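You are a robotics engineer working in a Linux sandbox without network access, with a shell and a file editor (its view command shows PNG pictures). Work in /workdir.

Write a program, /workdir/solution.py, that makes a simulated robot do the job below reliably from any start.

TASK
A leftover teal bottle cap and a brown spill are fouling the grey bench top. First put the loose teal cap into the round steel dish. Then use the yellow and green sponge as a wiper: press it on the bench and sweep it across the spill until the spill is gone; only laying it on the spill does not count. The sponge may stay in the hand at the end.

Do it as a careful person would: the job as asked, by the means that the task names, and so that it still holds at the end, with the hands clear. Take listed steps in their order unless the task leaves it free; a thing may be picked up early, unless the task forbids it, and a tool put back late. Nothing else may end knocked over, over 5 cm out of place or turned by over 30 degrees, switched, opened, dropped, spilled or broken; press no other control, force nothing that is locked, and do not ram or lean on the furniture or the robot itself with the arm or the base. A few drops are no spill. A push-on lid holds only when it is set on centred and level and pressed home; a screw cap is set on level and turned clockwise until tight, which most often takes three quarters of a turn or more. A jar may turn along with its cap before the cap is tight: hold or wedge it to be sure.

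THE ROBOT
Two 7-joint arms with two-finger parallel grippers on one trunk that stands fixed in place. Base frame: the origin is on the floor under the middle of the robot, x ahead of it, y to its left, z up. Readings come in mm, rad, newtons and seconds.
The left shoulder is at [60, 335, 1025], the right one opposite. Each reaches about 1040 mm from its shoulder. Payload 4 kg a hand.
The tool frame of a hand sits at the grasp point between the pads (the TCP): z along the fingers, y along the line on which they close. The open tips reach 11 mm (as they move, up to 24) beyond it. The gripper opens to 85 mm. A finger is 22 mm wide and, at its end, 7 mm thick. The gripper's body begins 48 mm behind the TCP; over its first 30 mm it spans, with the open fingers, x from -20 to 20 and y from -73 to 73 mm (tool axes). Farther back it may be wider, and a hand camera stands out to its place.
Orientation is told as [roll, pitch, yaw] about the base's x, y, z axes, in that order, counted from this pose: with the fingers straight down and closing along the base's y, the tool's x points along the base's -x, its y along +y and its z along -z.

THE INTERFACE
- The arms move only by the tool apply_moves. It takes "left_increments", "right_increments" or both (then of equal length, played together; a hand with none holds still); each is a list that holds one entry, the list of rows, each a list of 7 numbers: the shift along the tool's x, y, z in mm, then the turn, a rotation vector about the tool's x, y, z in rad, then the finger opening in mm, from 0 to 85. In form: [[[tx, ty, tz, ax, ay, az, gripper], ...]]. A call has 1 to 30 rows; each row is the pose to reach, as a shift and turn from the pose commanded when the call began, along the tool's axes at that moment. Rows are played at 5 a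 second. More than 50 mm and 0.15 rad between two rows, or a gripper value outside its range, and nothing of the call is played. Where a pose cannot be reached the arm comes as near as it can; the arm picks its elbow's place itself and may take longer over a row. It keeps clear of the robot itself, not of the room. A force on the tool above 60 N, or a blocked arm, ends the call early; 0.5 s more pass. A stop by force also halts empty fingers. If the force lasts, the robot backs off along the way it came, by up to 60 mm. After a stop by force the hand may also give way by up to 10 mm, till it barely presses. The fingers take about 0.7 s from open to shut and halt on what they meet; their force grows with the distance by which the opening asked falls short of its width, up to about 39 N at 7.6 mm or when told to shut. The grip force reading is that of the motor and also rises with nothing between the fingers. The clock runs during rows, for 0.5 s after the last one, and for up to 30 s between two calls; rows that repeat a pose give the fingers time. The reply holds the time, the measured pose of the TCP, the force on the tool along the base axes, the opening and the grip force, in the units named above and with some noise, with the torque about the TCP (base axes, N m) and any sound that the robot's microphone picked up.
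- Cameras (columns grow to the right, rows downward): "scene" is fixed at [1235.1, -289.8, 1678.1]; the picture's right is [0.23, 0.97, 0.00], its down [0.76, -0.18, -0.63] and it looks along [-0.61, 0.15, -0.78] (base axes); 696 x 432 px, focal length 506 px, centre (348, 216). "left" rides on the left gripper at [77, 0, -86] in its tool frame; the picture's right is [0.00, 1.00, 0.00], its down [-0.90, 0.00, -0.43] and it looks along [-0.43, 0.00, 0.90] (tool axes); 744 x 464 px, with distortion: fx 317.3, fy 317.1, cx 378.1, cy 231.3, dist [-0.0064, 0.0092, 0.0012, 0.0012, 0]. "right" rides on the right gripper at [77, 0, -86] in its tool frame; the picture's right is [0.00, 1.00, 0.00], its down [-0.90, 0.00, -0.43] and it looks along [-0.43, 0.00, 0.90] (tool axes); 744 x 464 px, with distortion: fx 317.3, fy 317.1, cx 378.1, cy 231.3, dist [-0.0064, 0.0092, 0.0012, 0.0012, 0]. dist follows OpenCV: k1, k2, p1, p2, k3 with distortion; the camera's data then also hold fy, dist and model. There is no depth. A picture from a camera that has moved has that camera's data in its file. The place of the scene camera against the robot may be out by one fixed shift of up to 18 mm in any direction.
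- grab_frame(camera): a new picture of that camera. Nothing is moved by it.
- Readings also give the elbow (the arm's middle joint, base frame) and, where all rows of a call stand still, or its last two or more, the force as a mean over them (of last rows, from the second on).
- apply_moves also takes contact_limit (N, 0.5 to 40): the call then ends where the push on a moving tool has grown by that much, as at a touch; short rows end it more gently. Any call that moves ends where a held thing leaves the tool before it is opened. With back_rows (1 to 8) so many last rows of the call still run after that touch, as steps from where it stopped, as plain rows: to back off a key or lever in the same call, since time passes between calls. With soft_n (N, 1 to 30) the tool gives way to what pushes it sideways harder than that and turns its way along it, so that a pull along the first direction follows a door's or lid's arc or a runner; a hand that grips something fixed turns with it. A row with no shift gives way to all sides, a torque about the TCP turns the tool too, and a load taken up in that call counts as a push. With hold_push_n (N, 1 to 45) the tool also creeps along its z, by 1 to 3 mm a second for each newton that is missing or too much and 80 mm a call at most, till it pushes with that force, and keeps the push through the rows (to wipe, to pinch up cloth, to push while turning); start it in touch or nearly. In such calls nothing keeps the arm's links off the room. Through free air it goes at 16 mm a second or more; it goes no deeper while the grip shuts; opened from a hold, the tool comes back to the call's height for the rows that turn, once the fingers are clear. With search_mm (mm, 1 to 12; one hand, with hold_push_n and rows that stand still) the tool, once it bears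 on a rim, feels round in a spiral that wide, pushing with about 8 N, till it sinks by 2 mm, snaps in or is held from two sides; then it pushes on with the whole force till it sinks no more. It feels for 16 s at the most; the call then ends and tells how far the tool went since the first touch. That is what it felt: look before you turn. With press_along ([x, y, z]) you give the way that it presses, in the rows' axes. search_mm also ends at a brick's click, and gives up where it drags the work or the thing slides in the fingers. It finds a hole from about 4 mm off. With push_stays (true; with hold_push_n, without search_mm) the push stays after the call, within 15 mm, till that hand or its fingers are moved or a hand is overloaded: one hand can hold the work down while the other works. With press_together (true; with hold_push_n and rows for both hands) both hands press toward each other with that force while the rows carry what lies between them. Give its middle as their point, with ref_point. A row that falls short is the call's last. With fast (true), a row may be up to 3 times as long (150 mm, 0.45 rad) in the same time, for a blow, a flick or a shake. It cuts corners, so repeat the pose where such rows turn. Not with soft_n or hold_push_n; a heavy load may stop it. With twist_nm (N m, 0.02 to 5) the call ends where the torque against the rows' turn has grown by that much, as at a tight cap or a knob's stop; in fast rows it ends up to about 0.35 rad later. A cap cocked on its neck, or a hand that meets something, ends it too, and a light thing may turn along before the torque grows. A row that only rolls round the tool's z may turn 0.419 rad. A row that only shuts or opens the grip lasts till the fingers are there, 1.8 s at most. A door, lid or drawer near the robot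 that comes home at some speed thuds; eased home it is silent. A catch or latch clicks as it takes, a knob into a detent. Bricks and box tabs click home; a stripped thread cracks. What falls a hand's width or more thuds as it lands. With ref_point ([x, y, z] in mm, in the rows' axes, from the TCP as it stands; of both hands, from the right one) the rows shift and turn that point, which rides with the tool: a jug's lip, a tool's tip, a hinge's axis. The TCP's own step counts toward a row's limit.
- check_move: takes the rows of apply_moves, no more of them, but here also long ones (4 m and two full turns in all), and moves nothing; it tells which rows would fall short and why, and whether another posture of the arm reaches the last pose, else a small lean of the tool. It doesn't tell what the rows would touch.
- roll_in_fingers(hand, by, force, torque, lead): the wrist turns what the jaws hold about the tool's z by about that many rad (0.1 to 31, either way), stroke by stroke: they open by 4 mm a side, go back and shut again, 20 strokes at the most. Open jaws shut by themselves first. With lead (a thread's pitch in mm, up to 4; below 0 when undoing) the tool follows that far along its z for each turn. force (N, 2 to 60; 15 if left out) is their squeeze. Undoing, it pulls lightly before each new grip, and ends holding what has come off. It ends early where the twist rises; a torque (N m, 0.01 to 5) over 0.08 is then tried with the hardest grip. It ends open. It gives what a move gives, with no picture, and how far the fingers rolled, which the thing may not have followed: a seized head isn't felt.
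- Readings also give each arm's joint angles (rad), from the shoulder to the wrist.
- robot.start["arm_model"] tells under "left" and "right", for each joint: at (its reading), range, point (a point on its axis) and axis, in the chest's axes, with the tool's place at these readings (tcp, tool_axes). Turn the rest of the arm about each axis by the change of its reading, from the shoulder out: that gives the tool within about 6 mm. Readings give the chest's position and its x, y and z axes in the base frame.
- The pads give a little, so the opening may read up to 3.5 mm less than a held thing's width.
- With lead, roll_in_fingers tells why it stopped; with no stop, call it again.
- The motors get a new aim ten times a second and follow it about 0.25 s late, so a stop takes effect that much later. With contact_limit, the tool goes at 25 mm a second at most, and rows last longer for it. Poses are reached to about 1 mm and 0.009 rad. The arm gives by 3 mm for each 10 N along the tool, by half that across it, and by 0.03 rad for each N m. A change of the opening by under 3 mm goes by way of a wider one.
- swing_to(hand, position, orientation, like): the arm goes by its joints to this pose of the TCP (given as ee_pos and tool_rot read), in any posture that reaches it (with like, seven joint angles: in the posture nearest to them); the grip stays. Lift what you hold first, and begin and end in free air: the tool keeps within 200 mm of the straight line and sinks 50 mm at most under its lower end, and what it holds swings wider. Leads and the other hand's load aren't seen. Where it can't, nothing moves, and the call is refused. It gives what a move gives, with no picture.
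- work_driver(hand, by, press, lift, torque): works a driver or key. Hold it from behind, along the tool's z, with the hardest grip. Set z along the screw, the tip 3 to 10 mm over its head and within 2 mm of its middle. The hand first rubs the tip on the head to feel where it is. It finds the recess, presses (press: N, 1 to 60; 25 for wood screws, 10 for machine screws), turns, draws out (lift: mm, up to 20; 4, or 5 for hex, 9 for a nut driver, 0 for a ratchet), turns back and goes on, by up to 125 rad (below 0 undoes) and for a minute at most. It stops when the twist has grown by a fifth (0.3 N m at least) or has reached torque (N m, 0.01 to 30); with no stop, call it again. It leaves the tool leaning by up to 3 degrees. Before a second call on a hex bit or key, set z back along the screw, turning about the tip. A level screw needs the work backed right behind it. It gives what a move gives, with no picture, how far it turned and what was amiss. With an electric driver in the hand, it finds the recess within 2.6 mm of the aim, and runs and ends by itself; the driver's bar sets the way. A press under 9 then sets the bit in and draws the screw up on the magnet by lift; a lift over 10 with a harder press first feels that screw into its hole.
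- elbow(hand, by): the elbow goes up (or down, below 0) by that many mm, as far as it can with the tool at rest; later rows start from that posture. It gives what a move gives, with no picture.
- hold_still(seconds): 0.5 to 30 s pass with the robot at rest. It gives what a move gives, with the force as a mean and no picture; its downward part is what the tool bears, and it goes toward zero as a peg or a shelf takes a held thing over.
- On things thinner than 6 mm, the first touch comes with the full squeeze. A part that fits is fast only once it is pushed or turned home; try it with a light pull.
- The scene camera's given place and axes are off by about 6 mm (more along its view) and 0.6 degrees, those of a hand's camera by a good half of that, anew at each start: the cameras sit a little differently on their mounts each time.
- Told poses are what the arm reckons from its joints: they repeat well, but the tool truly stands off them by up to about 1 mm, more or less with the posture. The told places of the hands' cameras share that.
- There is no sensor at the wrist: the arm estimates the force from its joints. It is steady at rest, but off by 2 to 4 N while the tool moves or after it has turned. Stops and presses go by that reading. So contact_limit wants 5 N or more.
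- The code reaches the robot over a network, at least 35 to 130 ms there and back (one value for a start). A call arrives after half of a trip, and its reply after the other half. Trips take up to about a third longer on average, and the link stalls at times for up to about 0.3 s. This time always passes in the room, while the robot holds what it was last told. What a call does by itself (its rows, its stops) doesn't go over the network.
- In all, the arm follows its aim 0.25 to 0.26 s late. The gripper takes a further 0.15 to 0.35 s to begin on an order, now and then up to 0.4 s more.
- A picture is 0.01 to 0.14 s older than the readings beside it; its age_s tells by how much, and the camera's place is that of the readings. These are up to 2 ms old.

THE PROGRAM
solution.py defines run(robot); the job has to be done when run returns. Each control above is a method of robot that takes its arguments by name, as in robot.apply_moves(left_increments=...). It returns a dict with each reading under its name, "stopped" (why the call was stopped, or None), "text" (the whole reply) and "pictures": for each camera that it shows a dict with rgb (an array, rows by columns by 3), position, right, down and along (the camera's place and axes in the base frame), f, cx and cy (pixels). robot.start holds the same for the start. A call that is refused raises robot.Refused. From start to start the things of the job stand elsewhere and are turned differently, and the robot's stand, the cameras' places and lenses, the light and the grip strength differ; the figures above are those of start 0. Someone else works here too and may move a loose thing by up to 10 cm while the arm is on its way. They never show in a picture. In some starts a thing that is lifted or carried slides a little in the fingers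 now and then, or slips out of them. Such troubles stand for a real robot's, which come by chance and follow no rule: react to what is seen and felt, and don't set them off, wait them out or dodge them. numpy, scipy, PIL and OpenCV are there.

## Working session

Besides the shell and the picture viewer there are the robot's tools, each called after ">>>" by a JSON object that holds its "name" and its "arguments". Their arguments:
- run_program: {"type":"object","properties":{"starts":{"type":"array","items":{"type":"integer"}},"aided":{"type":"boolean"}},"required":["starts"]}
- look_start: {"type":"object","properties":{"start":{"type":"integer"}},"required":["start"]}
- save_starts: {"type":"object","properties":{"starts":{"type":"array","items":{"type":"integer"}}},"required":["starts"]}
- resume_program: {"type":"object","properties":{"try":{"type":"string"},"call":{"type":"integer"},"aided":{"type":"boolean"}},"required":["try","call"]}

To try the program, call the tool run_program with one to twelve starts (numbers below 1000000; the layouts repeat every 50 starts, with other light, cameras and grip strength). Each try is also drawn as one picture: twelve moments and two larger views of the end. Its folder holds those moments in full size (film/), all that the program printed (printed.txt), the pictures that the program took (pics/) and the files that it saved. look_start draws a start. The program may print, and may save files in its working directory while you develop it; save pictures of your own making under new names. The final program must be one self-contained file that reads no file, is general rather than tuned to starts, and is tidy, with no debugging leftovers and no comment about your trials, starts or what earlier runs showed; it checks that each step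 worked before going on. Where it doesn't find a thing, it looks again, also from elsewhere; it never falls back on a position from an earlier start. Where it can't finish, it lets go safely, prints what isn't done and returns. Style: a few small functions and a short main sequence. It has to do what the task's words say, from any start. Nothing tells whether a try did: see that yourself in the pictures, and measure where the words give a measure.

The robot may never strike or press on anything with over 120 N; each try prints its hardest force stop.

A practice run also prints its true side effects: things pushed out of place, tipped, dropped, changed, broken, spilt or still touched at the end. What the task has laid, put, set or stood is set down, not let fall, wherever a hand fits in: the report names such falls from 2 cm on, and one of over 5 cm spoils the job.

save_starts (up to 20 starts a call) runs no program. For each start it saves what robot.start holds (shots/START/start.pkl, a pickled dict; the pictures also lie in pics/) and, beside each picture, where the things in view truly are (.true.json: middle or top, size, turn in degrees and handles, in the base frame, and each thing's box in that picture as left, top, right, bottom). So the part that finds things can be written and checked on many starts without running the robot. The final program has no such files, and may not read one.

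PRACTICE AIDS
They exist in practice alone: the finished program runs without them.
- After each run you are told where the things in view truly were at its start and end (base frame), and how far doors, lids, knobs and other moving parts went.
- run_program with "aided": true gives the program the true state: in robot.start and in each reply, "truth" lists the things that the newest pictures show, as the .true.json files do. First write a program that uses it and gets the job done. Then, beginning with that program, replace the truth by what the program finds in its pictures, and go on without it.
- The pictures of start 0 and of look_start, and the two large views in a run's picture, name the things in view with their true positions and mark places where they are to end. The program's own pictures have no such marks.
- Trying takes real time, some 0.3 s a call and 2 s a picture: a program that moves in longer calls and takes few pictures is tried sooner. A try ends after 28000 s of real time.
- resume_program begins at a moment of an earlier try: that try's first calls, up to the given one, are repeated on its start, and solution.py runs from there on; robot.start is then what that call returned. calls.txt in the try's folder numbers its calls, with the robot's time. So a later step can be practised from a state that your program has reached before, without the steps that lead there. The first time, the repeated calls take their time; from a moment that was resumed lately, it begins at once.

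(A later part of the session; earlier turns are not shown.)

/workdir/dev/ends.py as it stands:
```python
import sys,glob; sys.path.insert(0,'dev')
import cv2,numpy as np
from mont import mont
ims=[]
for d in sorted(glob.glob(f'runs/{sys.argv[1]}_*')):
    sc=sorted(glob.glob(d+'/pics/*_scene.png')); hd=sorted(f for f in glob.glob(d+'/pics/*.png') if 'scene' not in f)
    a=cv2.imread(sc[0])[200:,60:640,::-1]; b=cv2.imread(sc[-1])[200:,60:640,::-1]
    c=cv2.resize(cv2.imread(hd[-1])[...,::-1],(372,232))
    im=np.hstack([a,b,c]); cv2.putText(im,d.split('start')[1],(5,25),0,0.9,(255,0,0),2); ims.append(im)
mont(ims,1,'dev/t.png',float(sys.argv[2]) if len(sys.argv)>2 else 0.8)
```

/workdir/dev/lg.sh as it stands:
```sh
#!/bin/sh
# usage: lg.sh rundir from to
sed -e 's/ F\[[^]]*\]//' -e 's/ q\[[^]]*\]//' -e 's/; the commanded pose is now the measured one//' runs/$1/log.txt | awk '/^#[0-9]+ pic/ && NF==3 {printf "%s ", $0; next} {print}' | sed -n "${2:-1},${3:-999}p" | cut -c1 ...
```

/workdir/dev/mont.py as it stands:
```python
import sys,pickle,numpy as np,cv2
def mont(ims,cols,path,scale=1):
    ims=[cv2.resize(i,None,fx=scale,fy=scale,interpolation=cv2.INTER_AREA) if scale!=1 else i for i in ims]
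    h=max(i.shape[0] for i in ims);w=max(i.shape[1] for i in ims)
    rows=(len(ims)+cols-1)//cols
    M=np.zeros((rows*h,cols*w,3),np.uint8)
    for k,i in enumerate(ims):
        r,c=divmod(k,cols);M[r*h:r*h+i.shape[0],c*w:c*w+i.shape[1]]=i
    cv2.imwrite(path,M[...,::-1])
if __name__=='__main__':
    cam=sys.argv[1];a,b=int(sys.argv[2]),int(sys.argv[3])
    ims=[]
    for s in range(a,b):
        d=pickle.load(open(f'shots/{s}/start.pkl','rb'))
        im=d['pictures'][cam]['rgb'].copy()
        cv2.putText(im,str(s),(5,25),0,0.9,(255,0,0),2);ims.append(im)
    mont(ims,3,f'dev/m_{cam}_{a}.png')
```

>>> {"name": "run_program", "arguments": {"starts": [85,60,70,75,51,87,135,119,120,150], "aided": true}}

```text
start 85: the program ran to its end; ended at 121 s after 75 calls; force stops 0; side effects: none; picture: runs/013_start85/film.png
truly, at the start (base frame, mm): lid middle [810.0, 150.0, 872.0], turned -90.0 degrees; steel parts dish middle [727.0, -364.0, 881.0], turned 32.0 degrees; sponge middle [836.0, 323.0, 876.0]
truly, at the end (base frame, mm): lid middle [728.0, -366.0, 886.0], turned -129.0 degrees; steel parts dish middle [727.0, -364.0, 881.0], turned 32.0 degrees; sponge middle [690.0, 178.0, 927.0]; antistatic brush middle [950.0, 230.0, 889.0], turned -10.0 degrees; left bench drawer middle [712.0, 320.0, 693.0], slid to 0.0 (shut 0.0, open 220.0); route card middle [950.0, 85.0, 860.0], turned -87.0 degrees; middle bench drawer middle [712.0, -60.0, 693.0], slid to 0.0 (shut 0.0, open 220.0); bench scale tare button middle [904.0, -155.0, 879.0], slid to -0.0 (shut 0.0, open 2.0); cross screwdriver middle [920.0, 520.0, 875.0], turned -80.0 degrees; bench scale middle [990.0, -100.0, 869.0], turned -90.0 degrees; bolt middle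 [1010.0, 475.0, 869.0], turned -90.0 degrees
truly, parts that move: left bench drawer slides from 0 (shut) to 220 (open) mm: 0 at the start, 0 to 0 on the way, 0 at the end; middle bench drawer slides from 0 (shut) to 220 (open) mm: 0 at the start, 0 to 0 on the way, 0 at the end; bench scale tare button slides from 0 (shut) to 2 (open) mm: -0 at the start, -0 to -0 on the way, -0 at the end; tester power switch turns from 0 (shut) to 90 (open) degrees: 0 at the start, 0 to 0 on the way, 0 at the end; green test button slides from 0 (shut) to 4 (open) mm: -0 at the start, -0 to -0 on the way, -0 at the end; sprung test probes slides from 0 (shut) to 5 (open) mm: -0 at the start, -0 to -0 on the way, -0 at the end; tester lid turns from 0 (shut) to 100 (open) degrees: 0 at the start, 0 to 0 on the way, 0 at the end
Setback in put_cap_in_dish: it slipped out of the fingers
Done: the cap lies in the dish and the spill is gone.

start 60: the program ran to its end; ended at 94 s after 54 calls; force stops 0; side effects: none; picture: runs/013_start60/film.png
truly, at the start (base frame, mm): lid middle [760.0, 150.0, 872.0], turned -90.0 degrees; steel parts dish middle [765.0, -295.0, 881.0], turned -20.0 degrees; sponge middle [897.0, 309.0, 876.0]
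truly, at the end (base frame, mm): lid middle [765.0, -295.0, 886.0], turned -122.0 degrees; steel parts dish middle [765.0, -295.0, 881.0], turned -20.0 degrees; sponge middle [640.0, 182.0, 934.0]; antistatic brush middle [900.0, 230.0, 889.0], turned -10.0 degrees; left bench drawer middle [662.0, 320.0, 693.0], slid to 0.0 (shut 0.0, open 220.0); route card middle [900.0, 85.0, 860.0], turned -87.0 degrees; middle bench drawer middle [662.0, -60.0, 693.0], slid to 0.0 (shut 0.0, open 220.0); bench scale tare button middle [854.0, -155.0, 879.0], slid to -0.0 (shut 0.0, open 2.0); cross screwdriver middle [870.0, 520.0, 875.0], turned -80.0 degrees; bench scale middle [940.0, -100.0, 869.0], turned -90.0 degrees; bolt middle [960.0, 475.0, 869.0], turned -90.0 degrees
truly, parts that move: left bench drawer slides from 0 (shut) to 220 (open) mm: 0 at the start, 0 to 0 on the way, 0 at the end; bench scale tare button slides from 0 (shut) to 2 (open) mm: -0 at the start, -0 to -0 on the way, -0 at the end; middle bench drawer slides from 0 (shut) to 220 (open) mm: 0 at the start, 0 to 0 on the way, 0 at the end; tester power switch turns from 0 (shut) to 90 (open) degrees: 0 at the start, 0 to 0 on the way, 0 at the end; green test button slides from 0 (shut) to 4 (open) mm: -0 at the start, -0 to -0 on the way, -0 at the end; tester lid turns from 0 (shut) to 100 (open) degrees: 0 at the start, 0 to 0 on the way, 0 at the end
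Done: the cap lies in the dish and the spill is gone.

start 70: the program ran to its end; ended at 99 s after 54 calls; force stops 0; side effects: none; picture: runs/013_start70/film.png
truly, at the start (base frame, mm): lid middle [760.0, 150.0, 872.0], turned -90.0 degrees; steel parts dish middle [671.0, -104.0, 881.0], turned 4.0 degrees; sponge middle [681.0, 397.0, 876.0]
truly, at the end (base frame, mm): lid middle [670.0, -102.0, 886.0], turned -104.0 degrees; steel parts dish middle [671.0, -104.0, 881.0], turned 4.0 degrees; sponge middle [643.0, 180.0, 936.0]; antistatic brush middle [900.0, 230.0, 889.0], turned -10.0 degrees; left bench drawer middle [662.0, 320.0, 693.0], slid to 0.0 (shut 0.0, open 220.0); middle bench drawer middle [662.0, -60.0, 693.0], slid to 0.0 (shut 0.0, open 220.0); bench scale tare button middle [854.0, -155.0, 879.0], slid to -0.0 (shut 0.0, open 2.0); bench scale middle [940.0, -100.0, 869.0], turned -90.0 degrees
truly, parts that move: left bench drawer slides from 0 (shut) to 220 (open) mm: 0 at the start, 0 to 0 on the way, 0 at the end; bench scale tare button slides from 0 (shut) to 2 (open) mm: -0 at the start, -0 to -0 on the way, -0 at the end; middle bench drawer slides from 0 (shut) to 220 (open) mm: 0 at the start, 0 to 0 on the way, 0 at the end
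Done: the cap lies in the dish and the spill is gone.

start 75: the program ran to its end; ended at 102 s after 52 calls; force stops 0; side effects: none; picture: runs/013_start75/film.png
truly, at the start (base frame, mm): lid middle [860.0, 150.0, 872.0], turned -90.0 degrees; steel parts dish middle [757.0, -203.0, 881.0], turned 167.0 degrees; sponge middle [716.0, 211.0, 876.0]
truly, at the end (base frame, mm): lid middle [760.0, -207.0, 886.0], turned -112.0 degrees; steel parts dish middle [757.0, -203.0, 881.0], turned 167.0 degrees; sponge middle [738.0, 177.0, 937.0]; antistatic brush middle [1000.0, 230.0, 889.0], turned -10.0 degrees; left bench drawer middle [762.0, 320.0, 693.0], slid to 0.0 (shut 0.0, open 220.0); route card middle [1000.0, 85.0, 860.0], turned -87.0 degrees; middle bench drawer middle [762.0, -60.0, 693.0], slid to 0.0 (shut 0.0, open 220.0); bench scale tare button middle [954.0, -155.0, 879.0], slid to -0.0 (shut 0.0, open 2.0); bench scale middle [1040.0, -100.0, 869.0], turned -90.0 degrees; cross screwdriver middle [970.0, 520.0, 875.0], turned -80.0 degrees
truly, parts that move: middle bench drawer slides from 0 (shut) to 220 (open) mm: 0 at the start, 0 to 0 on the way, 0 at the end; bench scale tare button slides from 0 (shut) to 2 (open) mm: -0 at the start, -0 to -0 on the way, -0 at the end; left bench drawer slides from 0 (shut) to 220 (open) mm: 0 at the start, 0 to 0 on the way, 0 at the end
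Done: the cap lies in the dish and the spill is gone.

start 51: the program ran to its end; ended at 96 s after 56 calls; force stops 0; side effects: none; picture: runs/013_start51/film.png
truly, at the start (base frame, mm): lid middle [810.0, 50.0, 872.0], turned -90.0 degrees; steel parts dish middle [823.0, -417.0, 881.0], turned -44.0 degrees; sponge middle [780.0, 236.0, 876.0]
truly, at the end (base frame, mm): lid middle [827.0, -414.0, 886.0], turned -123.0 degrees; steel parts dish middle [823.0, -417.0, 881.0], turned -44.0 degrees; sponge middle [703.0, 85.0, 935.0]; antistatic brush middle [950.0, 130.0, 889.0], turned -10.0 degrees; left bench drawer middle [712.0, 220.0, 693.0], slid to 0.0 (shut 0.0, open 220.0); route card middle [950.0, -15.0, 860.0], turned -87.0 degrees; middle bench drawer middle [712.0, -160.0, 693.0], slid to 0.0 (shut 0.0, open 220.0); bench scale tare button middle [904.0, -255.0, 879.0], slid to -0.0 (shut 0.0, open 2.0); cross screwdriver middle [920.0, 420.0, 875.0], turned -80.0 degrees; bench scale middle [990.0, -200.0, 869.0], turned -90.0 degrees; bolt middle [1010.0, 375.0, 869.0], turned -90.0 degrees
truly, parts that move: left bench drawer slides from 0 (shut) to 220 (open) mm: 0 at the start, 0 to 0 on the way, 0 at the end; middle bench drawer slides from 0 (shut) to 220 (open) mm: 0 at the start, 0 to 0 on the way, 0 at the end; bench scale tare button slides from 0 (shut) to 2 (open) mm: -0 at the start, -0 to -0 on the way, -0 at the end; tester power switch turns from 0 (shut) to 90 (open) degrees: 0 at the start, 0 to 0 on the way, 0 at the end; green test button slides from 0 (shut) to 4 (open) mm: -0 at the start, -0 to -0 on the way, -0 at the end; sprung test probes slides from 0 (shut) to 5 (open) mm: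 -0 at the start, -0 to -0 on the way, -0 at the end; tester lid turns from 0 (shut) to 100 (open) degrees: 0 at the start, 0 to 0 on the way, 0 at the end
Done: the cap lies in the dish and the spill is gone.

start 87: the program ran to its end; ended at 163 s after 92 calls; force stops 0; side effects: none; picture: runs/013_start87/film.png
truly, at the start (base frame, mm): lid middle [810.0, 150.0, 872.0], turned -90.0 degrees; steel parts dish middle [742.0, -131.0, 881.0], turned 121.0 degrees; sponge middle [820.0, 282.0, 876.0]
truly, at the end (base frame, mm): lid middle [744.0, -128.0, 886.0], turned -84.0 degrees; steel parts dish middle [742.0, -131.0, 881.0], turned 121.0 degrees; sponge middle [689.0, 182.0, 935.0]; antistatic brush middle [950.0, 230.0, 889.0], turned -10.0 degrees; left bench drawer middle [712.0, 320.0, 693.0], slid to 0.0 (shut 0.0, open 220.0); route card middle [950.0, 85.0, 860.0], turned -87.0 degrees; middle bench drawer middle [712.0, -60.0, 693.0], slid to 0.0 (shut 0.0, open 220.0); bench scale tare button middle [904.0, -155.0, 879.0], slid to -0.0 (shut 0.0, open 2.0); bench scale middle [990.0, -100.0, 869.0], turned -90.0 degrees; cross screwdriver middle [920.0, 520.0, 875.0], turned -80.0 degrees
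truly, parts that move: bench scale tare button slides from 0 (shut) to 2 (open) mm: -0 at the start, -0 to -0 on the way, -0 at the end; middle bench drawer slides from 0 (shut) to 220 (open) mm: 0 at the start, 0 to 0 on the way, 0 at the end; left bench drawer slides from 0 (shut) to 220 (open) mm: 0 at the start, 0 to 0 on the way, 0 at the end
Setback in put_cap_in_dish: it slipped out of the fingers
Setback in put_cap_in_dish: stopped in row 1 (right hand): the held thing left the tool; the commanded pose is now the measured one
Setback in put_cap_in_dish: it slipped out of the fingers
Setback in put_cap_in_dish: stopped in row 1 (right hand): the held thing left the tool; the commanded pose is now the measured one
Setback in put_cap_in_dish: it slipped out of the fingers
Setback in put_cap_in_dish: stopped in row 1 (right hand): the held thing left the tool; the commanded pose is now the measured one
Done: the cap lies in the dish and the spill is gone.

start 135: the program ran to its end; ended at 102 s after 52 calls; force stops 0; side effects: none; picture: runs/013_start135/film.png
truly, at the start (base frame, mm): lid middle [810.0, 150.0, 872.0], turned -90.0 degrees; steel parts dish middle [727.0, -364.0, 881.0], turned 32.0 degrees; sponge middle [836.0, 323.0, 876.0]
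truly, at the end (base frame, mm): lid middle [726.0, -366.0, 886.0], turned -126.0 degrees; steel parts dish middle [727.0, -364.0, 881.0], turned 32.0 degrees; sponge middle [689.0, 178.0, 930.0]; antistatic brush middle [950.0, 230.0, 889.0], turned -10.0 degrees; left bench drawer middle [712.0, 320.0, 693.0], slid to 0.0 (shut 0.0, open 220.0); route card middle [950.0, 85.0, 860.0], turned -87.0 degrees; middle bench drawer middle [712.0, -60.0, 693.0], slid to 0.0 (shut 0.0, open 220.0); bench scale tare button middle [904.0, -155.0, 879.0], slid to -0.0 (shut 0.0, open 2.0); cross screwdriver middle [920.0, 520.0, 875.0], turned -80.0 degrees; bench scale middle [990.0, -100.0, 869.0], turned -90.0 degrees
truly, parts that move: middle bench drawer slides from 0 (shut) to 220 (open) mm: 0 at the start, 0 to 0 on the way, 0 at the end; bench scale tare button slides from 0 (shut) to 2 (open) mm: -0 at the start, -0 to -0 on the way, -0 at the end; left bench drawer slides from 0 (shut) to 220 (open) mm: 0 at the start, 0 to 0 on the way, 0 at the end; green test button slides from 0 (shut) to 4 (open) mm: -0 at the start, -0 to -0 on the way, -0 at the end; tester power switch turns from 0 (shut) to 90 (open) degrees: 0 at the start, 0 to 0 on the way, 0 at the end; sprung test probes slides from 0 (shut) to 5 (open) mm: -0 at the start, -0 to -0 on the way, -0 at the end; tester lid turns from 0 (shut) to 100 (open) degrees: 0 at the start, 0 to 0 on the way, 0 at the end
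Done: the cap lies in the dish and the spill is gone.

start 119: the program ran to its end; ended at 116 s after 69 calls; force stops 0; side effects: none; picture: runs/013_start119/film.png
truly, at the start (base frame, mm): lid middle [810.0, 50.0, 872.0], turned -90.0 degrees; steel parts dish middle [663.0, -254.0, 881.0], turned 76.0 degrees; sponge middle [652.0, 394.0, 876.0]
truly, at the end (base frame, mm): lid middle [662.0, -256.0, 886.0], turned -110.0 degrees; steel parts dish middle [663.0, -254.0, 881.0], turned 76.0 degrees; sponge middle [705.0, 89.0, 935.0]; antistatic brush middle [950.0, 130.0, 889.0], turned -10.0 degrees; route card middle [950.0, -15.0, 860.0], turned -87.0 degrees; left bench drawer middle [712.0, 220.0, 693.0], slid to 0.0 (shut 0.0, open 220.0); middle bench drawer middle [712.0, -160.0, 693.0], slid to 0.0 (shut 0.0, open 220.0); bench scale tare button middle [904.0, -255.0, 879.0], slid to -0.0 (shut 0.0, open 2.0); cross screwdriver middle [920.0, 420.0, 875.0], turned -80.0 degrees; bench scale middle [990.0, -200.0, 869.0], turned -90.0 degrees; bolt middle [1010.0, 375.0, 869.0], turned -90.0 degrees
truly, parts that move: left bench drawer slides from 0 (shut) to 220 (open) mm: 0 at the start, 0 to 0 on the way, 0 at the end; middle bench drawer slides from 0 (shut) to 220 (open) mm: 0 at the start, 0 to 0 on the way, 0 at the end; bench scale tare button slides from 0 (shut) to 2 (open) mm: -0 at the start, -0 to -0 on the way, -0 at the end
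Setback in put_cap_in_dish: it slipped out of the fingers
Done: the cap lies in the dish and the spill is gone.

start 120: the program ran to its end; ended at 97 s after 54 calls; force stops 0; side effects: none; picture: runs/013_start120/film.png
truly, at the start (base frame, mm): lid middle [760.0, 150.0, 872.0], turned -90.0 degrees; steel parts dish middle [671.0, -104.0, 881.0], turned 4.0 degrees; sponge middle [681.0, 397.0, 876.0]
truly, at the end (base frame, mm): lid middle [671.0, -108.0, 886.0], turned -104.0 degrees; steel parts dish middle [671.0, -104.0, 881.0], turned 4.0 degrees; sponge middle [643.0, 181.0, 935.0]; antistatic brush middle [900.0, 230.0, 889.0], turned -10.0 degrees; left bench drawer middle [662.0, 320.0, 693.0], slid to 0.0 (shut 0.0, open 220.0); route card middle [900.0, 85.0, 860.0], turned -87.0 degrees; middle bench drawer middle [662.0, -60.0, 693.0], slid to 0.0 (shut 0.0, open 220.0); bench scale tare button middle [854.0, -155.0, 879.0], slid to -0.0 (shut 0.0, open 2.0); cross screwdriver middle [870.0, 520.0, 875.0], turned -80.0 degrees; bench scale middle [940.0, -100.0, 869.0], turned -90.0 degrees; bolt middle [960.0, 475.0, 869.0], turned -90.0 degrees
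truly, parts that move: left bench drawer slides from 0 (shut) to 220 (open) mm: 0 at the start, 0 to 0 on the way, 0 at the end; bench scale tare button slides from 0 (shut) to 2 (open) mm: -0 at the start, -0 to -0 on the way, -0 at the end; middle bench drawer slides from 0 (shut) to 220 (open) mm: 0 at the start, 0 to 0 on the way, 0 at the end
Done: the cap lies in the dish and the spill is gone.

start 150: the program ran to its end; ended at 115 s after 64 calls; force stops 0; side effects: none; picture: runs/013_start150/film.png
truly, at the start (base frame, mm): lid middle [810.0, 50.0, 872.0], turned -90.0 degrees; steel parts dish middle [823.0, -390.0, 881.0], turned -99.0 degrees; sponge middle [678.0, 58.0, 876.0]
truly, at the end (base frame, mm): lid middle [823.0, -387.0, 886.0], turned -104.0 degrees; steel parts dish middle [823.0, -390.0, 881.0], turned -99.0 degrees; sponge middle [702.0, 84.0, 935.0]; antistatic brush middle [950.0, 130.0, 889.0], turned -10.0 degrees; route card middle [950.0, -15.0, 860.0], turned -87.0 degrees; left bench drawer middle [712.0, 220.0, 693.0], slid to 0.0 (shut 0.0, open 220.0); middle bench drawer middle [712.0, -160.0, 693.0], slid to 0.0 (shut 0.0, open 220.0); bench scale tare button middle [904.0, -255.0, 879.0], slid to -0.0 (shut 0.0, open 2.0); cross screwdriver middle [920.0, 420.0, 875.0], turned -80.0 degrees; bench scale middle [990.0, -200.0, 869.0], turned -90.0 degrees; bolt middle [1010.0, 375.0, 869.0], turned -90.0 degrees
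truly, parts that move: left bench drawer slides from 0 (shut) to 220 (open) mm: 0 at the start, 0 to 0 on the way, 0 at the end; bench scale tare button slides from 0 (shut) to 2 (open) mm: -0 at the start, -0 to -0 on the way, -0 at the end; middle bench drawer slides from 0 (shut) to 220 (open) mm: 0 at the start, 0 to 0 on the way, 0 at the end; tester power switch turns from 0 (shut) to 90 (open) degrees: 0 at the start, 0 to 0 on the way, 0 at the end; green test button slides from 0 (shut) to 4 (open) mm: -0 at the start, -0 to -0 on the way, -0 at the end; tester lid turns from 0 (shut) to 100 (open) degrees: 0 at the start, 0 to 0 on the way, 0 at the end
Setback in put_cap_in_dish: it slipped out of the fingers
Done: the cap lies in the dish and the spill is gone.
```

```bash
cd /workdir && cat dev/final.py
```

```text
"""Put the teal cap into the steel dish, then wipe the brown spill off the bench with the sponge.

The scene camera tells roughly where a thing is, a hand's camera tells it exactly, and heights are felt.
Lengths are in mm, angles in rad and forces in N; places are in the base frame.
"""
import contextlib
import itertools
from collections import namedtuple

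import cv2
import numpy as np
from scipy.signal import fftconvolve
from scipy.spatial.transform import Rotation

SHOULDER = {"left": np.array([60.0, 335.0, 1025.0]), "right": np.array([60.0, -335.0, 1025.0])}
ARM_REACH = 718.0                          # shoulder to wrist, the elbow still a little bent
HAND_LENGTH = 309.5                        # wrist to TCP
FINGERS_DOWN = np.diag([-1.0, 1.0, -1.0])  # the tool's axes when its orientation reads zero
UP = np.array([0.0, 0.0, 1.0])
LEANS = np.radians(np.arange(30, 49))
ROLLS = np.radians(np.arange(-28, 29, 2))

BENCH = 860.0                              # nominal height of the bench top
CAP_HEIGHT, SPONGE_HEIGHT = 24.0, 32.0
DISH_RIM, DISH_FLOOR = (72.0, 42.0), (66.0, 2.0)  # radius and height
CAP_CARRY, HOVER, PARKED = 56.0, 68.0, 190.0  # lifts over the bench; the first just clears the dish's rim
WIPE_PUSH = 8.0

CELL = 1.5                                 # pictures are redrawn as maps with cells of this size
GRID = np.stack(np.meshgrid(np.arange(420, 1200, CELL), np.arange(-800, 800, CELL), indexing="ij"), -1)

Thing = namedtuple("Thing", "xy heading width", defaults=(0.0, 0.0))
Grasp = namedtuple("Grasp", "xy azimuth lean roll")


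class Setback(Exception):
    """A step did not work out."""


# ---------------------------------------------------------------- seeing

def distance(a, b):
    return np.linalg.norm(a - b, axis=-1)


def within_reach(xy):
    return np.min([distance(xy, shoulder[:2]) for shoulder in SHOULDER.values()], axis=0) < 980


def top_view(picture, height):
    """The white-balanced picture as a map of the level plane at this height over the bench; unseen cells are 0."""
    rgb = cv2.GaussianBlur(picture["rgb"].astype(np.float32) + 1, (0, 0), 0.7)
    grey = rgb.mean(2)
    low, high = np.percentile(grey, [60, 90])
    rgb /= np.median(rgb[(grey >= low) & (grey <= high)], axis=0)
    ray = np.dstack([GRID, np.full(GRID.shape[:2], BENCH + height)]) - picture["position"]
    depth = np.maximum(ray @ picture["along"], 1.0)
    x, y = (np.clip(ray @ picture[axis] / depth, -2, 2).astype(np.float32) for axis in ("right", "down"))
    k1, k2, p1, p2, k3 = picture.get("dist", np.zeros(5))
    r2 = x * x + y * y
    gain = 1 + r2 * (k1 + r2 * (k2 + r2 * k3))
    u = picture["cx"] + picture["f"] * (x * gain + 2 * p1 * x * y + p2 * (r2 + 2 * x * x))
    v = picture["cy"] + picture.get("fy", picture["f"]) * (y * gain + 2 * p2 * x * y + p1 * (r2 + 2 * y * y))
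    return cv2.remap(rgb, u.astype(np.float32), v.astype(np.float32), cv2.INTER_LINEAR)


def disk(radius):
    return cv2.getStructuringElement(cv2.MORPH_ELLIPSE, (2 * round(radius / CELL) + 1,) * 2)


def coloured(view, hues, saturation, value=0.1):
    """Mask of the cells in this range of hue (degrees), without specks."""
    h, s, v = cv2.split(cv2.cvtColor(view, cv2.COLOR_RGB2HSV))
    mask = (h > hues[0]) & (h < hues[1]) & (s > saturation) & (v > value)
    return cv2.morphologyEx(mask.astype(np.uint8), cv2.MORPH_OPEN, disk(1.5))


def largest_patch(mask, widths, lengths, least_fill=0.0):
    """The largest patch within reach that has such a width and length and fills enough of its hull, or None."""
    best, best_area = None, 0.0
    mask = cv2.morphologyEx(mask, cv2.MORPH_CLOSE, disk(5))
    for contour in cv2.findContours(mask, cv2.RETR_EXTERNAL, cv2.CHAIN_APPROX_NONE)[0]:
        hull = cv2.convexHull(GRID[contour[:, 0, 1], contour[:, 0, 0]].astype(np.float32))
        _, (a, b), angle = cv2.minAreaRect(hull)
        if not (widths[0] < min(a, b) < widths[1] and lengths[0] < max(a, b) < lengths[1]):
            continue
        moments = cv2.moments(hull)
        area, xy = moments["m00"], np.array([moments["m10"], moments["m01"]]) / moments["m00"]
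        if area > best_area and within_reach(xy) and cv2.contourArea(contour) * CELL ** 2 > least_fill * area:
            best, best_area = Thing(xy, np.radians(angle + 90 * (b > a)), min(a, b)), area
    return best


def circle_map(picture, radius, height):
    """For each cell, the share of a level circle around it that shows as an edge."""
    grey = top_view(picture, height).mean(2)
    seen = cv2.erode((grey > 0).astype(np.uint8), disk(8))
    grey = cv2.GaussianBlur(grey, (0, 0), 1.0)
    slope = seen * (cv2.Sobel(grey, -1, 0, 1) + 1j * cv2.Sobel(grey, -1, 1, 0)) / (8 * CELL)
    edges = slope ** 2 / (abs(slope) ** 2 + 0.015 ** 2)
    steps = np.arange(-60, 61) * CELL
    offset = steps[:, None] + 1j * steps
    ring = np.exp(-((abs(offset) - radius) / 2) ** 2)
    return fftconvolve(edges, ring / ring.sum() * np.exp(-2j * np.angle(offset)), "same").real.clip(0)


def find_dish(picture):
    score = np.sqrt(circle_map(picture, *DISH_RIM) * circle_map(picture, *DISH_FLOOR)) * within_reach(GRID)
    return Thing(GRID.reshape(-1, 2)[score.argmax()]) if score.max() > 0.3 else None


def teal_mask(picture):
    """Goes by the colour difference, which outlasts glare; green blurred into a blue thing's fringe is left out."""
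    view = top_view(picture, CAP_HEIGHT / 2)
    teal = (abs(cv2.cvtColor(view, cv2.COLOR_RGB2HSV)[..., 0] - 183) < 13) & (np.ptp(view, axis=2) > 0.11)
    return teal & ~cv2.dilate(cv2.erode(coloured(view, (205, 240), 0.4, 0.3), disk(3)), disk(23))


def find_cap(picture):
    cap = largest_patch(teal_mask(picture), (20, 58), (32, 85))
    return cap and Thing(cap.xy)


def cap_lies_in(dish, picture):
    return teal_mask(picture)[distance(GRID, dish.xy) < DISH_FLOOR[0]].sum() * CELL ** 2 > 250


def sponge_mask(view):
    return coloured(view, (40, 158), 0.17)


def find_sponge(picture):
    return largest_patch(sponge_mask(top_view(picture, SPONGE_HEIGHT / 2)), (25, 125), (70, 160), 0.7)


def brown_mask(picture):
    view = top_view(picture, 0)
    return coloured(view, (23, 38), 0.2, 0.3) & ~cv2.dilate(sponge_mask(view), disk(5))


def find_spill(picture):
    spill = largest_patch(brown_mask(picture), (35, 200), (50, 200))
    return spill and Thing(spill.xy)


def brown_points(picture, xy):
    return GRID[(brown_mask(picture) > 0) & (distance(GRID, xy) < 130)]


# ---------------------------------------------------------------- moving

def pose(grasp, lift=0.0):
    """TCP and tool axes that put the pads low over grasp.xy.

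    The fingers lean out toward the azimuth, which adds reach, with the hand's camera on the upper side.
    """
    frame = Rotation.from_euler("ZXY", [grasp.azimuth, grasp.roll, -grasp.lean]).as_matrix() @ np.diag([1, -1, -1])
    return np.append(grasp.xy, BENCH + 15 + lift) + 13 * frame[:, 2] / frame[2, 2], frame


def direction(azimuth):
    return np.array([np.cos(azimuth), np.sin(azimuth)])


def angle_between(a, b, period=2 * np.pi):
    return abs((a - b + period / 2) % period - period / 2)


class Arm:
    def __init__(self, robot, hand):
        self.robot, self.hand, self.shoulder = robot, hand, SHOULDER[hand]
        self.opening = 85.0
        self.held = None  # the grasp by which the thing in the hand was picked up
        self.failed = []  # grasps that did not get hold of anything
        self.home = Grasp(np.array([470.0, self.shoulder[1]]), 0.0, LEANS[0], 0.0)
        self.read(robot.start)

    def read(self, reply):
        self.position = np.array(reply[f"{self.hand}_ee_pos"])
        self.frame = Rotation.from_euler("xyz", reply[f"{self.hand}_tool_rot"]).as_matrix() @ FINGERS_DOWN
        self.gripping = reply[f"{self.hand}_width"] > 15 and reply[f"{self.hand}_finger_force"] > 1.5
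        if self.held and not self.gripping:
            self.held = None
            raise Setback("it slipped out of the fingers")

    def look(self, camera=None):
        camera = camera or self.hand
        return self.robot.grab_frame(camera=camera)["pictures"][camera]

    def bearing(self, xy):
        return np.arctan2(xy[1] - self.shoulder[1], xy[0] - self.shoulder[0])

    def overreach(self, grasp, lift=30.0):
        point, frame = pose(grasp, lift)
        return max(0.0, distance(point - HAND_LENGTH * frame[:, 2], self.shoulder) - ARM_REACH)

    def plan(self, xy, azimuths=None, least_lean=0.0, rolls=(0.0,)):
        """The untried grasp at xy that is in reach with the least roll, lean and turning, or else the nearest to it."""
        facing = np.arctan2(self.frame[1, 0], self.frame[0, 0])

        def cost(grasp):
            tried = sum(distance(xy, old.xy) < 15 and angle_between(grasp.azimuth, old.azimuth) < 0.5
                        for old in self.failed)
            turning = 3 * angle_between(grasp.azimuth, self.bearing(xy)) + angle_between(grasp.azimuth, facing)
            return self.overreach(grasp) + 2 * tried + 4 * abs(grasp.roll) + grasp.lean + 0.1 * turning

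        choices = itertools.product(azimuths or [self.bearing(xy)], LEANS[LEANS >= least_lean], rolls)
        return min((Grasp(xy, *choice) for choice in choices), key=cost)

    def play(self, poses, **options):
        """Run through the poses; True if that ended early at the touch that was asked for."""
        for first in range(0, len(poses), 30):
            rows = [[*(self.frame.T @ (point - self.position)), *Rotation.from_matrix(self.frame.T @ frame).as_rotvec(),
                     self.opening] for point, frame in poses[first:first + 30]]
            reply = self.robot.apply_moves(**{f"{self.hand}_increments": [np.array(rows).tolist()]}, **options)
            self.read(reply)
            if reply["stopped"]:
                if "contact_limit" not in options:
                    raise Setback(reply["stopped"])
                return True
        return False

    def move(self, point, frame=None, step=35.0, **options):
        turn = Rotation.from_matrix(self.frame.T @ (self.frame if frame is None else frame)).as_rotvec()
        count = int(max(distance(point, self.position) / step, np.linalg.norm(turn) / 0.12)) + 1
        return self.play([(self.position + (point - self.position) * share,
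                           self.frame @ Rotation.from_rotvec(turn * share).as_matrix())
                          for share in np.arange(1, count + 1) / count], **options)

    def grip(self, opening):
        self.opening = opening
        self.play([(self.position, self.frame)] * 3)

    def rise(self, lift):
        """Go straight up to at least this lift."""
        missing = pose(self.home, lift)[0][2] - self.position[2]
        if missing > 3:
            self.move(self.position + missing * UP, step=20.0)

    def hover(self, grasp, lift=HOVER):
        """Go to where the hand's camera has a clear view of grasp.xy."""
        back = 40 + 1.1 * self.overreach(grasp, lift)
        self.rise(lift)
        self.move(*pose(grasp._replace(xy=grasp.xy - back * direction(self.bearing(grasp.xy))), lift))

    def touch_down(self, grasp, start, highest, force=7.0):
        """Go down over grasp.xy from the lift `start` till something is felt, which must be below `highest`."""
        point, frame = pose(grasp)
        self.move(point + start * UP, frame, step=20.0)
        if distance(self.position, point + start * UP) > 8:
            raise Setback("the place is out of reach")
        if not self.move(point - 25 * UP, frame, step=5.0, contact_limit=force):
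            raise Setback("nothing was felt under the hand")
        if self.position[2] > point[2] + highest:
            raise Setback("something is in the way of the hand")

    def unfold(self):
        """Swing to the home pose, with the elbow up and the last joint in the middle of its range."""
        point, frame = pose(self.home, PARKED)
        orientation = Rotation.from_matrix(frame @ FINGERS_DOWN).as_euler("xyz")
        for _ in range(2):
            try:
                return self.read(self.robot.swing_to(hand=self.hand, position=point.tolist(),
                                                     orientation=orientation.tolist(), like=[0, 0, 0, 1.9, 0, 0.8, 0]))
            except self.robot.Refused:
                self.park()

    def park(self):
        """Take the empty hand out of the way of the other one and of the scene camera."""
        point, frame = pose(self.home, PARKED)
        if distance(self.position, point) > 30:
            self.rise(HOVER)
            self.grip(85)
            self.move(point, frame)


# ---------------------------------------------------------------- handling things

def sightings(arm, find):
    """Yield the thing as the scene camera sees it, then as the hand's does from several places over the bench."""
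    for side in (None, 1.2, 0.45, -0.3, None):
        if side:
            arm.rise(HOVER)
            arm.move(*pose(arm.plan(np.array([650.0, side * arm.shoulder[1]])), 170))
        if thing := find(arm.look() if side else arm.look("scene")):
            yield thing
    raise Setback(f"the {find.__name__.removeprefix('find_')} is nowhere to be seen")


def search(arm, find):
    return next(sightings(arm, find))


def home_in(arm, find, thing, plan, lift=HOVER):
    """Hover by the thing, following it if it has moved, till the hand's camera confirms its place."""
    elsewhere = sightings(arm, find)
    for tolerance in (10, 10, 20, 30, 45, 45):
        arm.hover(plan(thing), lift)
        seen = find(arm.look())
        if seen and distance(seen.xy, thing.xy) + 60 * angle_between(seen.heading, thing.heading, np.pi) < tolerance:
            return seen
        thing = seen or next(elsewhere)
    raise Setback("the hand's camera does not confirm the place")


def pick_up(arm, grasp, opening, squeeze, clearance):
    """Feel for the bench with the open fingers around the thing, rise by the clearance and close them."""
    arm.failed.append(grasp)
    arm.opening = opening
    arm.touch_down(grasp, 32, 6 + 45 * abs(np.sin(grasp.roll)))
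    arm.move(arm.position + clearance * UP)
    arm.grip(squeeze)
    if not arm.gripping:
        arm.grip(opening)
        raise Setback("the fingers closed on nothing")
    arm.held = arm.failed.pop()


def set_down(arm, grasp, lift, highest):
    """Lower the held thing till it stands, let go of it and rise."""
    arm.touch_down(grasp, lift, highest)
    arm.held = None
    arm.grip(62 if arm.opening == 0 else 78)
    arm.rise(HOVER)


def free_hands(arms):
    """Set what is held down where it was picked up, in line with the arm."""
    for arm in arms:
        if arm.held:
            arm.rise(HOVER)
            set_down(arm, arm.plan(arm.held.xy, least_lean=arm.held.lean), HOVER, HOVER)


# ---------------------------------------------------------------- the cap

def pick_up_cap(arm, cap, dish, lean):
    """Grip the cap so that the fingers miss the dish; False if it lies out of this arm's reach."""
    def plan(thing):
        azimuths = arm.bearing(thing.xy) + np.radians(np.arange(-90, 91, 10))
        room = [min(distance(thing.xy + 45 * direction(a + side), dish.xy) for side in (-2, 2)) for a in azimuths]
        return arm.plan(thing.xy, list(azimuths[np.array(room) >= min(DISH_RIM[0] + 20, max(room) - 8)]), lean)

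    grasp = plan(home_in(arm, find_cap, cap, plan))
    if arm.overreach(grasp) > 3:
        return False
    pick_up(arm, grasp, 64, 0, 8)
    arm.rise(CAP_CARRY)
    return True


def fetch_cap(arm, helper, dish):
    """If the cap is out of reach, the other arm first moves it next to the spill, where both arms reach."""
    cap, lean = search(arm, find_cap), arm.plan(dish.xy).lean
    if pick_up_cap(arm, cap, dish, lean):
        return
    arm.park()
    spill, cap = search(helper, find_spill), search(helper, find_cap)
    place = Thing(spill.xy + 95 * (cap.xy - spill.xy) / distance(cap.xy, spill.xy))
    if pick_up_cap(helper, cap, dish, helper.plan(place.xy).lean):
        set_down(helper, helper.plan(place.xy, least_lean=helper.held.lean), CAP_CARRY, 15)
    helper.park()
    if not pick_up_cap(arm, place, dish, lean):
        raise Setback("the cap is out of reach")


def put_cap_in_dish(arms):
    """Returns the dish, once the cap is seen to lie in it."""
    def plan(thing):
        return arm.plan(thing.xy, least_lean=arm.held.lean if arm.held else 0.0)

    dish = search(arms[1], find_dish)
    arm, helper = sorted(arms, key=lambda arm: distance(arm.shoulder[:2], dish.xy))
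    if not arm.held:
        free_hands(arms)
        cap = find_cap(arm.look("scene"))
        apart = cap and distance(cap.xy, dish.xy) > 180
        if not apart:
            dish = home_in(arm, find_dish, dish, plan)
            if cap_lies_in(dish, arm.look()):
                return dish
        fetch_cap(arm, helper, dish)
        if apart and distance(arm.held.xy, cap.xy) < 60:
            dish = Thing(dish.xy + arm.held.xy - cap.xy)  # the scene camera misplaces both alike
    dish = home_in(arm, find_dish, dish, plan, CAP_CARRY)
    set_down(arm, plan(dish), CAP_CARRY, 30)
    dish = home_in(arm, find_dish, dish, plan)
    if not cap_lies_in(dish, arm.look()):
        raise Setback("the cap is not seen in the dish")
    return dish


# ---------------------------------------------------------------- the spill

def map_spill(arms):
    """The places that the spill covers, as a hand's camera sees them."""
    arm = arms[0]
    spill = home_in(arm, find_spill, search(arm, find_spill), lambda thing: arm.plan(thing.xy))
    points = brown_points(arm.look(), spill.xy)
    if not len(points):
        raise Setback("the spill is not seen clearly")
    return points


def pick_up_sponge(arm, sponge, lean):
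    """Grip it across its width, leaning as the wiping needs; a full squeeze would fold it over."""
    def plan(thing):
        ends = [a for a in (thing.heading, thing.heading + np.pi) if angle_between(a, arm.bearing(thing.xy)) < 1.8]
        return arm.plan(thing.xy, ends, lean, ROLLS)

    sponge = home_in(arm, find_sponge, sponge, plan)
    grasp = plan(sponge)
    pick_up(arm, grasp, min(85, sponge.width + 11), min(39, 0.6 * sponge.width),
            max(4, 14 - 40 * abs(np.sin(grasp.roll))))
    arm.rise(HOVER)


def spill_left(arm, centre, axes):
    """Places of the brown that is left around centre.xy, looked at from two sides if the first shows none."""
    for offset in ([-45, 125], [-110, 95]):
        arm.move(*pose(centre._replace(xy=centre.xy + offset @ axes), HOVER))
        points = brown_points(arm.look(), centre.xy)
        if len(points):
            break
    return points


def clear_of_dish(place, dish, margin):
    """Shift a place of the sponge so that it and the fingers pass the dish; both are given along the sponge's axes."""
    gap = dish - place - np.clip(dish - place, -30, 30)
    return place - gap * max(0.0, (DISH_RIM[0] + margin) / max(np.linalg.norm(gap), 1.0) - 1)


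def sweep(arm, centre, axes, points, dish, margin):
    """Press the sponge down beside the points and sweep it sideways over them and back, in overlapping lanes."""
    def over(*place):
        return centre._replace(xy=clear_of_dish(np.array(place), axes @ dish.xy, margin) @ axes)

    (near, end), (far, begin) = (points @ axes.T).min(0), (points @ axes.T).max(0)
    inset = min(20.0, (far - near) / 2)
    lanes = np.linspace(near + inset, far - inset, 2 + int((far - near - 2 * inset) / 38))
    stroke = np.arange(begin + 45, end - 28, -12.0)
    arm.move(*pose(over(lanes[0], stroke[0]), HOVER))
    arm.touch_down(over(lanes[0], stroke[0]), 40, 28)
    for lane in lanes:
        lift = arm.position[2] - pose(centre)[0][2]
        arm.play([pose(over(lane, side), lift) for side in [*stroke, *stroke[-2::-1]]],
                 hold_push_n=WIPE_PUSH, press_along=(-arm.frame[2]).tolist())
    arm.rise(HOVER)


def wipe_spill(arms, points, dish):
    """Sweep the spill, then what is left of it; a grip that does not wipe well is given up."""
    middle = points.mean(0)
    arm = next((arm for arm in arms if arm.held), None)
    if arm is None:
        sponge = search(arms[0], find_sponge)
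        arm = min(arms, key=lambda arm: arm.overreach(arm.plan(sponge.xy)))
        pick_up_sponge(arm, sponge, arm.plan(middle + 50 * direction(arm.bearing(middle))).lean)
    centre = arm.plan(middle, least_lean=arm.held.lean)
    across = direction(centre.azimuth + np.pi / 2)
    axes = np.array([direction(centre.azimuth), np.copysign(1, across @ (middle - dish.xy)) * across])
    for margin in (28, 14, 0):
        sweep(arm, centre, axes, points, dish, margin)
        points = spill_left(arm, centre, axes)
        if not len(points):
            return
    free_hands(arms)
    raise Setback("some of the spill is left")


# ---------------------------------------------------------------- the job

def get_clear(arms):
    for arm in arms:
        if arm.held:
            arm.rise(CAP_CARRY)
        else:
            arm.park()


def attempt(step, arms, *args):
    """Do a step; after a setback, get clear of the bench and begin it anew."""
    for _ in range(12):
        try:
            get_clear(arms)
            return step(arms, *args)
        except (Setback, arms[0].robot.Refused) as reason:
            print(f"Setback in {step.__name__}: {reason}")
    raise Setback(f"{step.__name__} kept failing")


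def check_cap(arms):
    """See that the cap still lies in the dish: with the scene camera, or else with a free hand that puts it back."""
    picture = arms[0].look("scene")
    dish = find_dish(picture)
    if not (dish and cap_lies_in(dish, picture)):
        for step in (free_hands, put_cap_in_dish, get_clear):
            attempt(step, arms)


def run(robot):
    arms = [Arm(robot, hand) for hand in SHOULDER]
    undone = "the cap is not in the dish and the spill is not wiped"
    try:
        for arm in arms:
            arm.unfold()
        dish = attempt(put_cap_in_dish, arms)
        undone = "the spill is not wiped away"
        attempt(wipe_spill, arms, attempt(map_spill, arms), dish)
        undone = "the cap is no longer in the dish"
        check_cap(arms)
        print("Done: the cap lies in the dish and the spill is gone.")
    except (Setback, robot.Refused) as reason:
        print(f"Not done: {undone} ({reason}).")
        with contextlib.suppress(Setback):
            attempt(free_hands, arms)
```

```bash
cd /workdir && ls; ls dev; python dev/ends.py 013 && echo ok
```

```text
dev
pics
runs
shots
solution.py
start0
ends.py
ev1.py
ev2.py
ev3.py
evcap.py
evdish.py
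evsecond.py
exp.py
final.py
final_v1.py
final_v2.py
ld.py
lg.sh
lib0.py
logtail.py
m_scene_0.png
m_scene_9.png
mk.sh
mont.py
o_18.png
o_30.png
offs.py
ortho.py
pics.py
plans.py
stress.py
stress_gen.py
stress_tpl.py
t.png
vision.py
ok
```

View /workdir/dev/t.png

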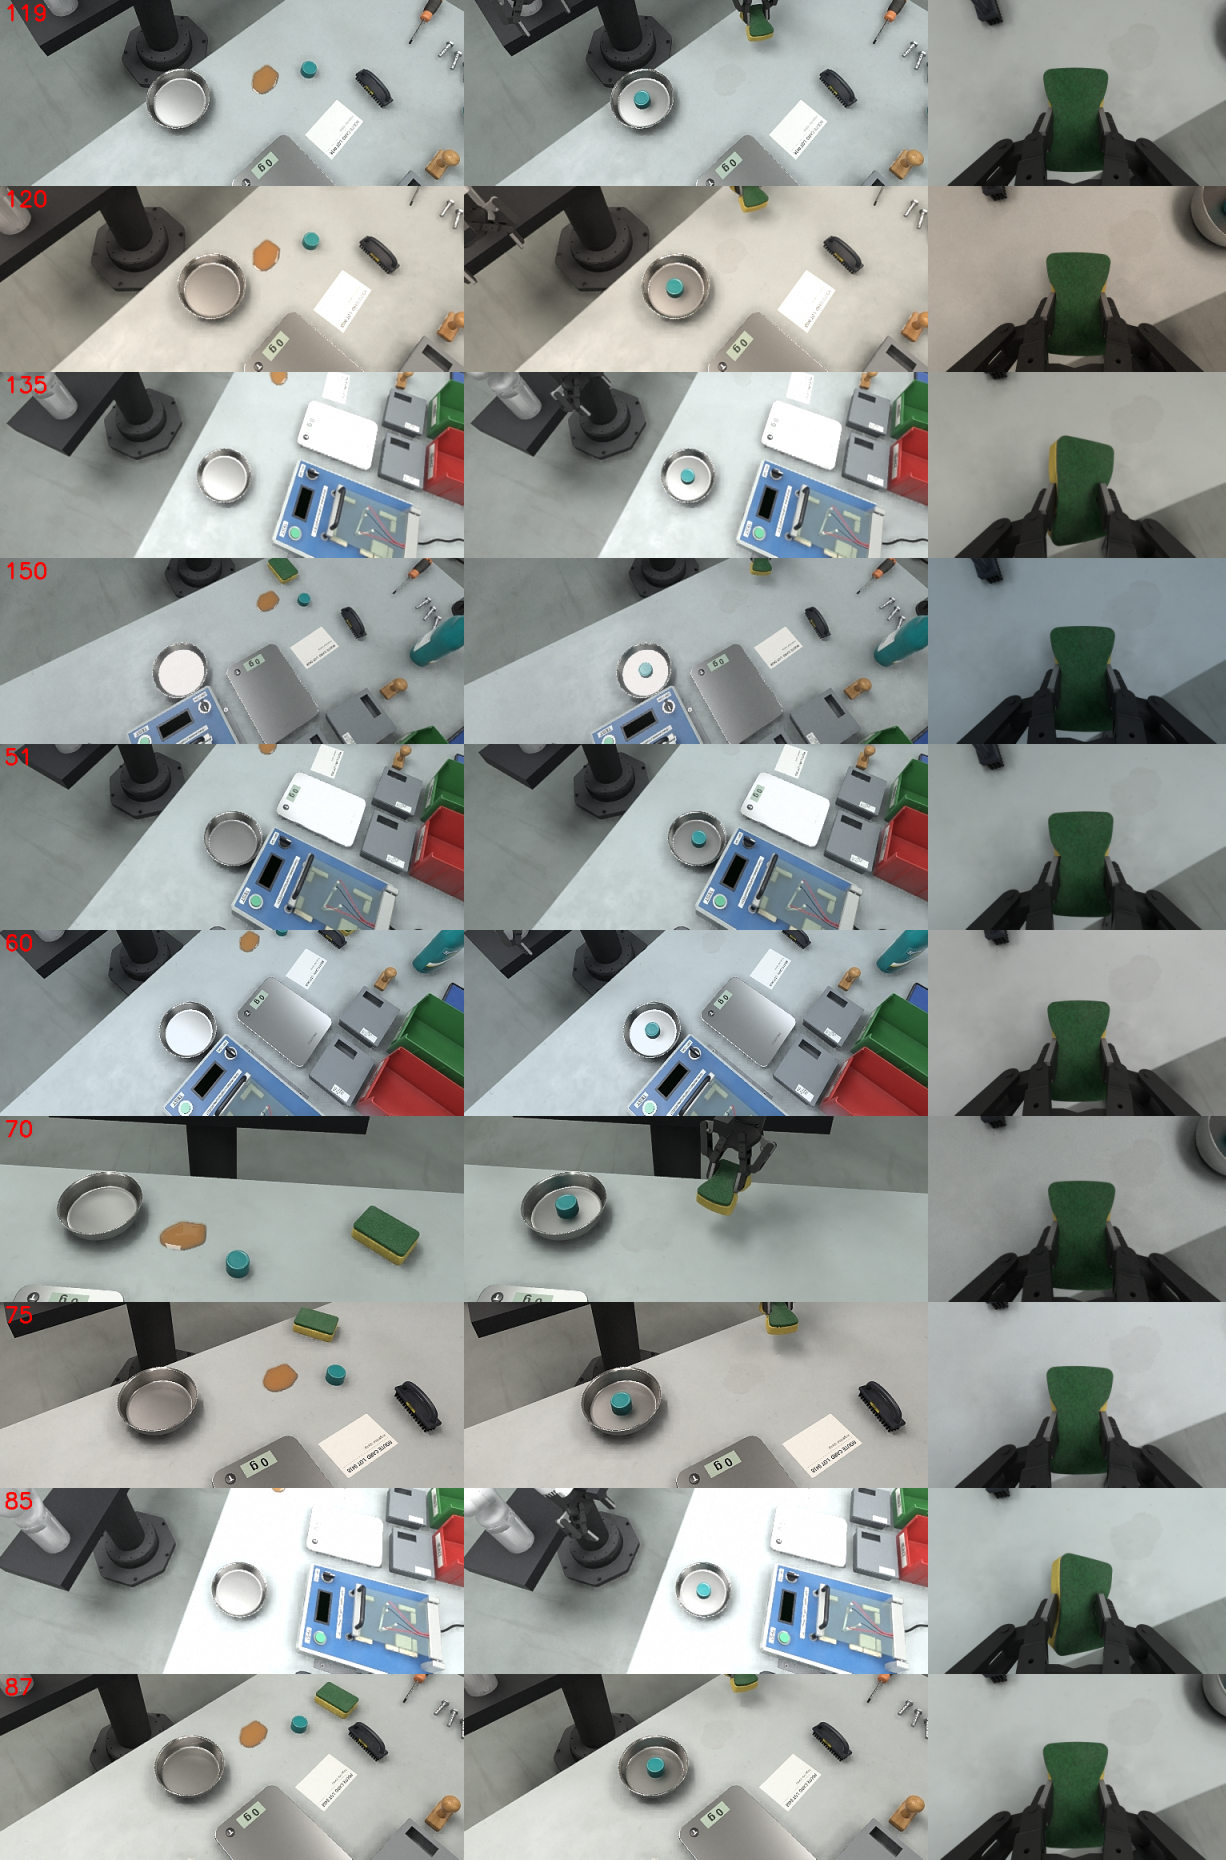

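```bash
cd /workdir && ls runs | tail -20; d=$(ls -d runs/013*87*); cat $d/printed.txt | head -40; sh dev/lg.sh $d 0 80
```

```text
009_start81
009_start82
010_start69
011_start76
012_start14
012_start23
012_start24
012_start3
012_start36
012_start38
013_start119
013_start120
013_start135
013_start150
013_start51
013_start60
013_start70
013_start75
013_start85
013_start87
Setback in put_cap_in_dish: it slipped out of the fingers
Setback in put_cap_in_dish: stopped in row 1 (right hand): the held thing left the tool; the commanded pose is now the measured one
Setback in put_cap_in_dish: it slipped out of the fingers
Setback in put_cap_in_dish: stopped in row 1 (right hand): the held thing left the tool; the commanded pose is now the measured one
Setback in put_cap_in_dish: it slipped out of the fingers
Setback in put_cap_in_dish: stopped in row 1 (right hand): the held thing left the tool; the commanded pose is now the measured one
Done: the cap lies in the dish and the spill is gone.sed: can't read runs/runs/013_start87/log.txt: No such file or directory
sed: -e expression #1, char 5: invalid usage of line address 0
```

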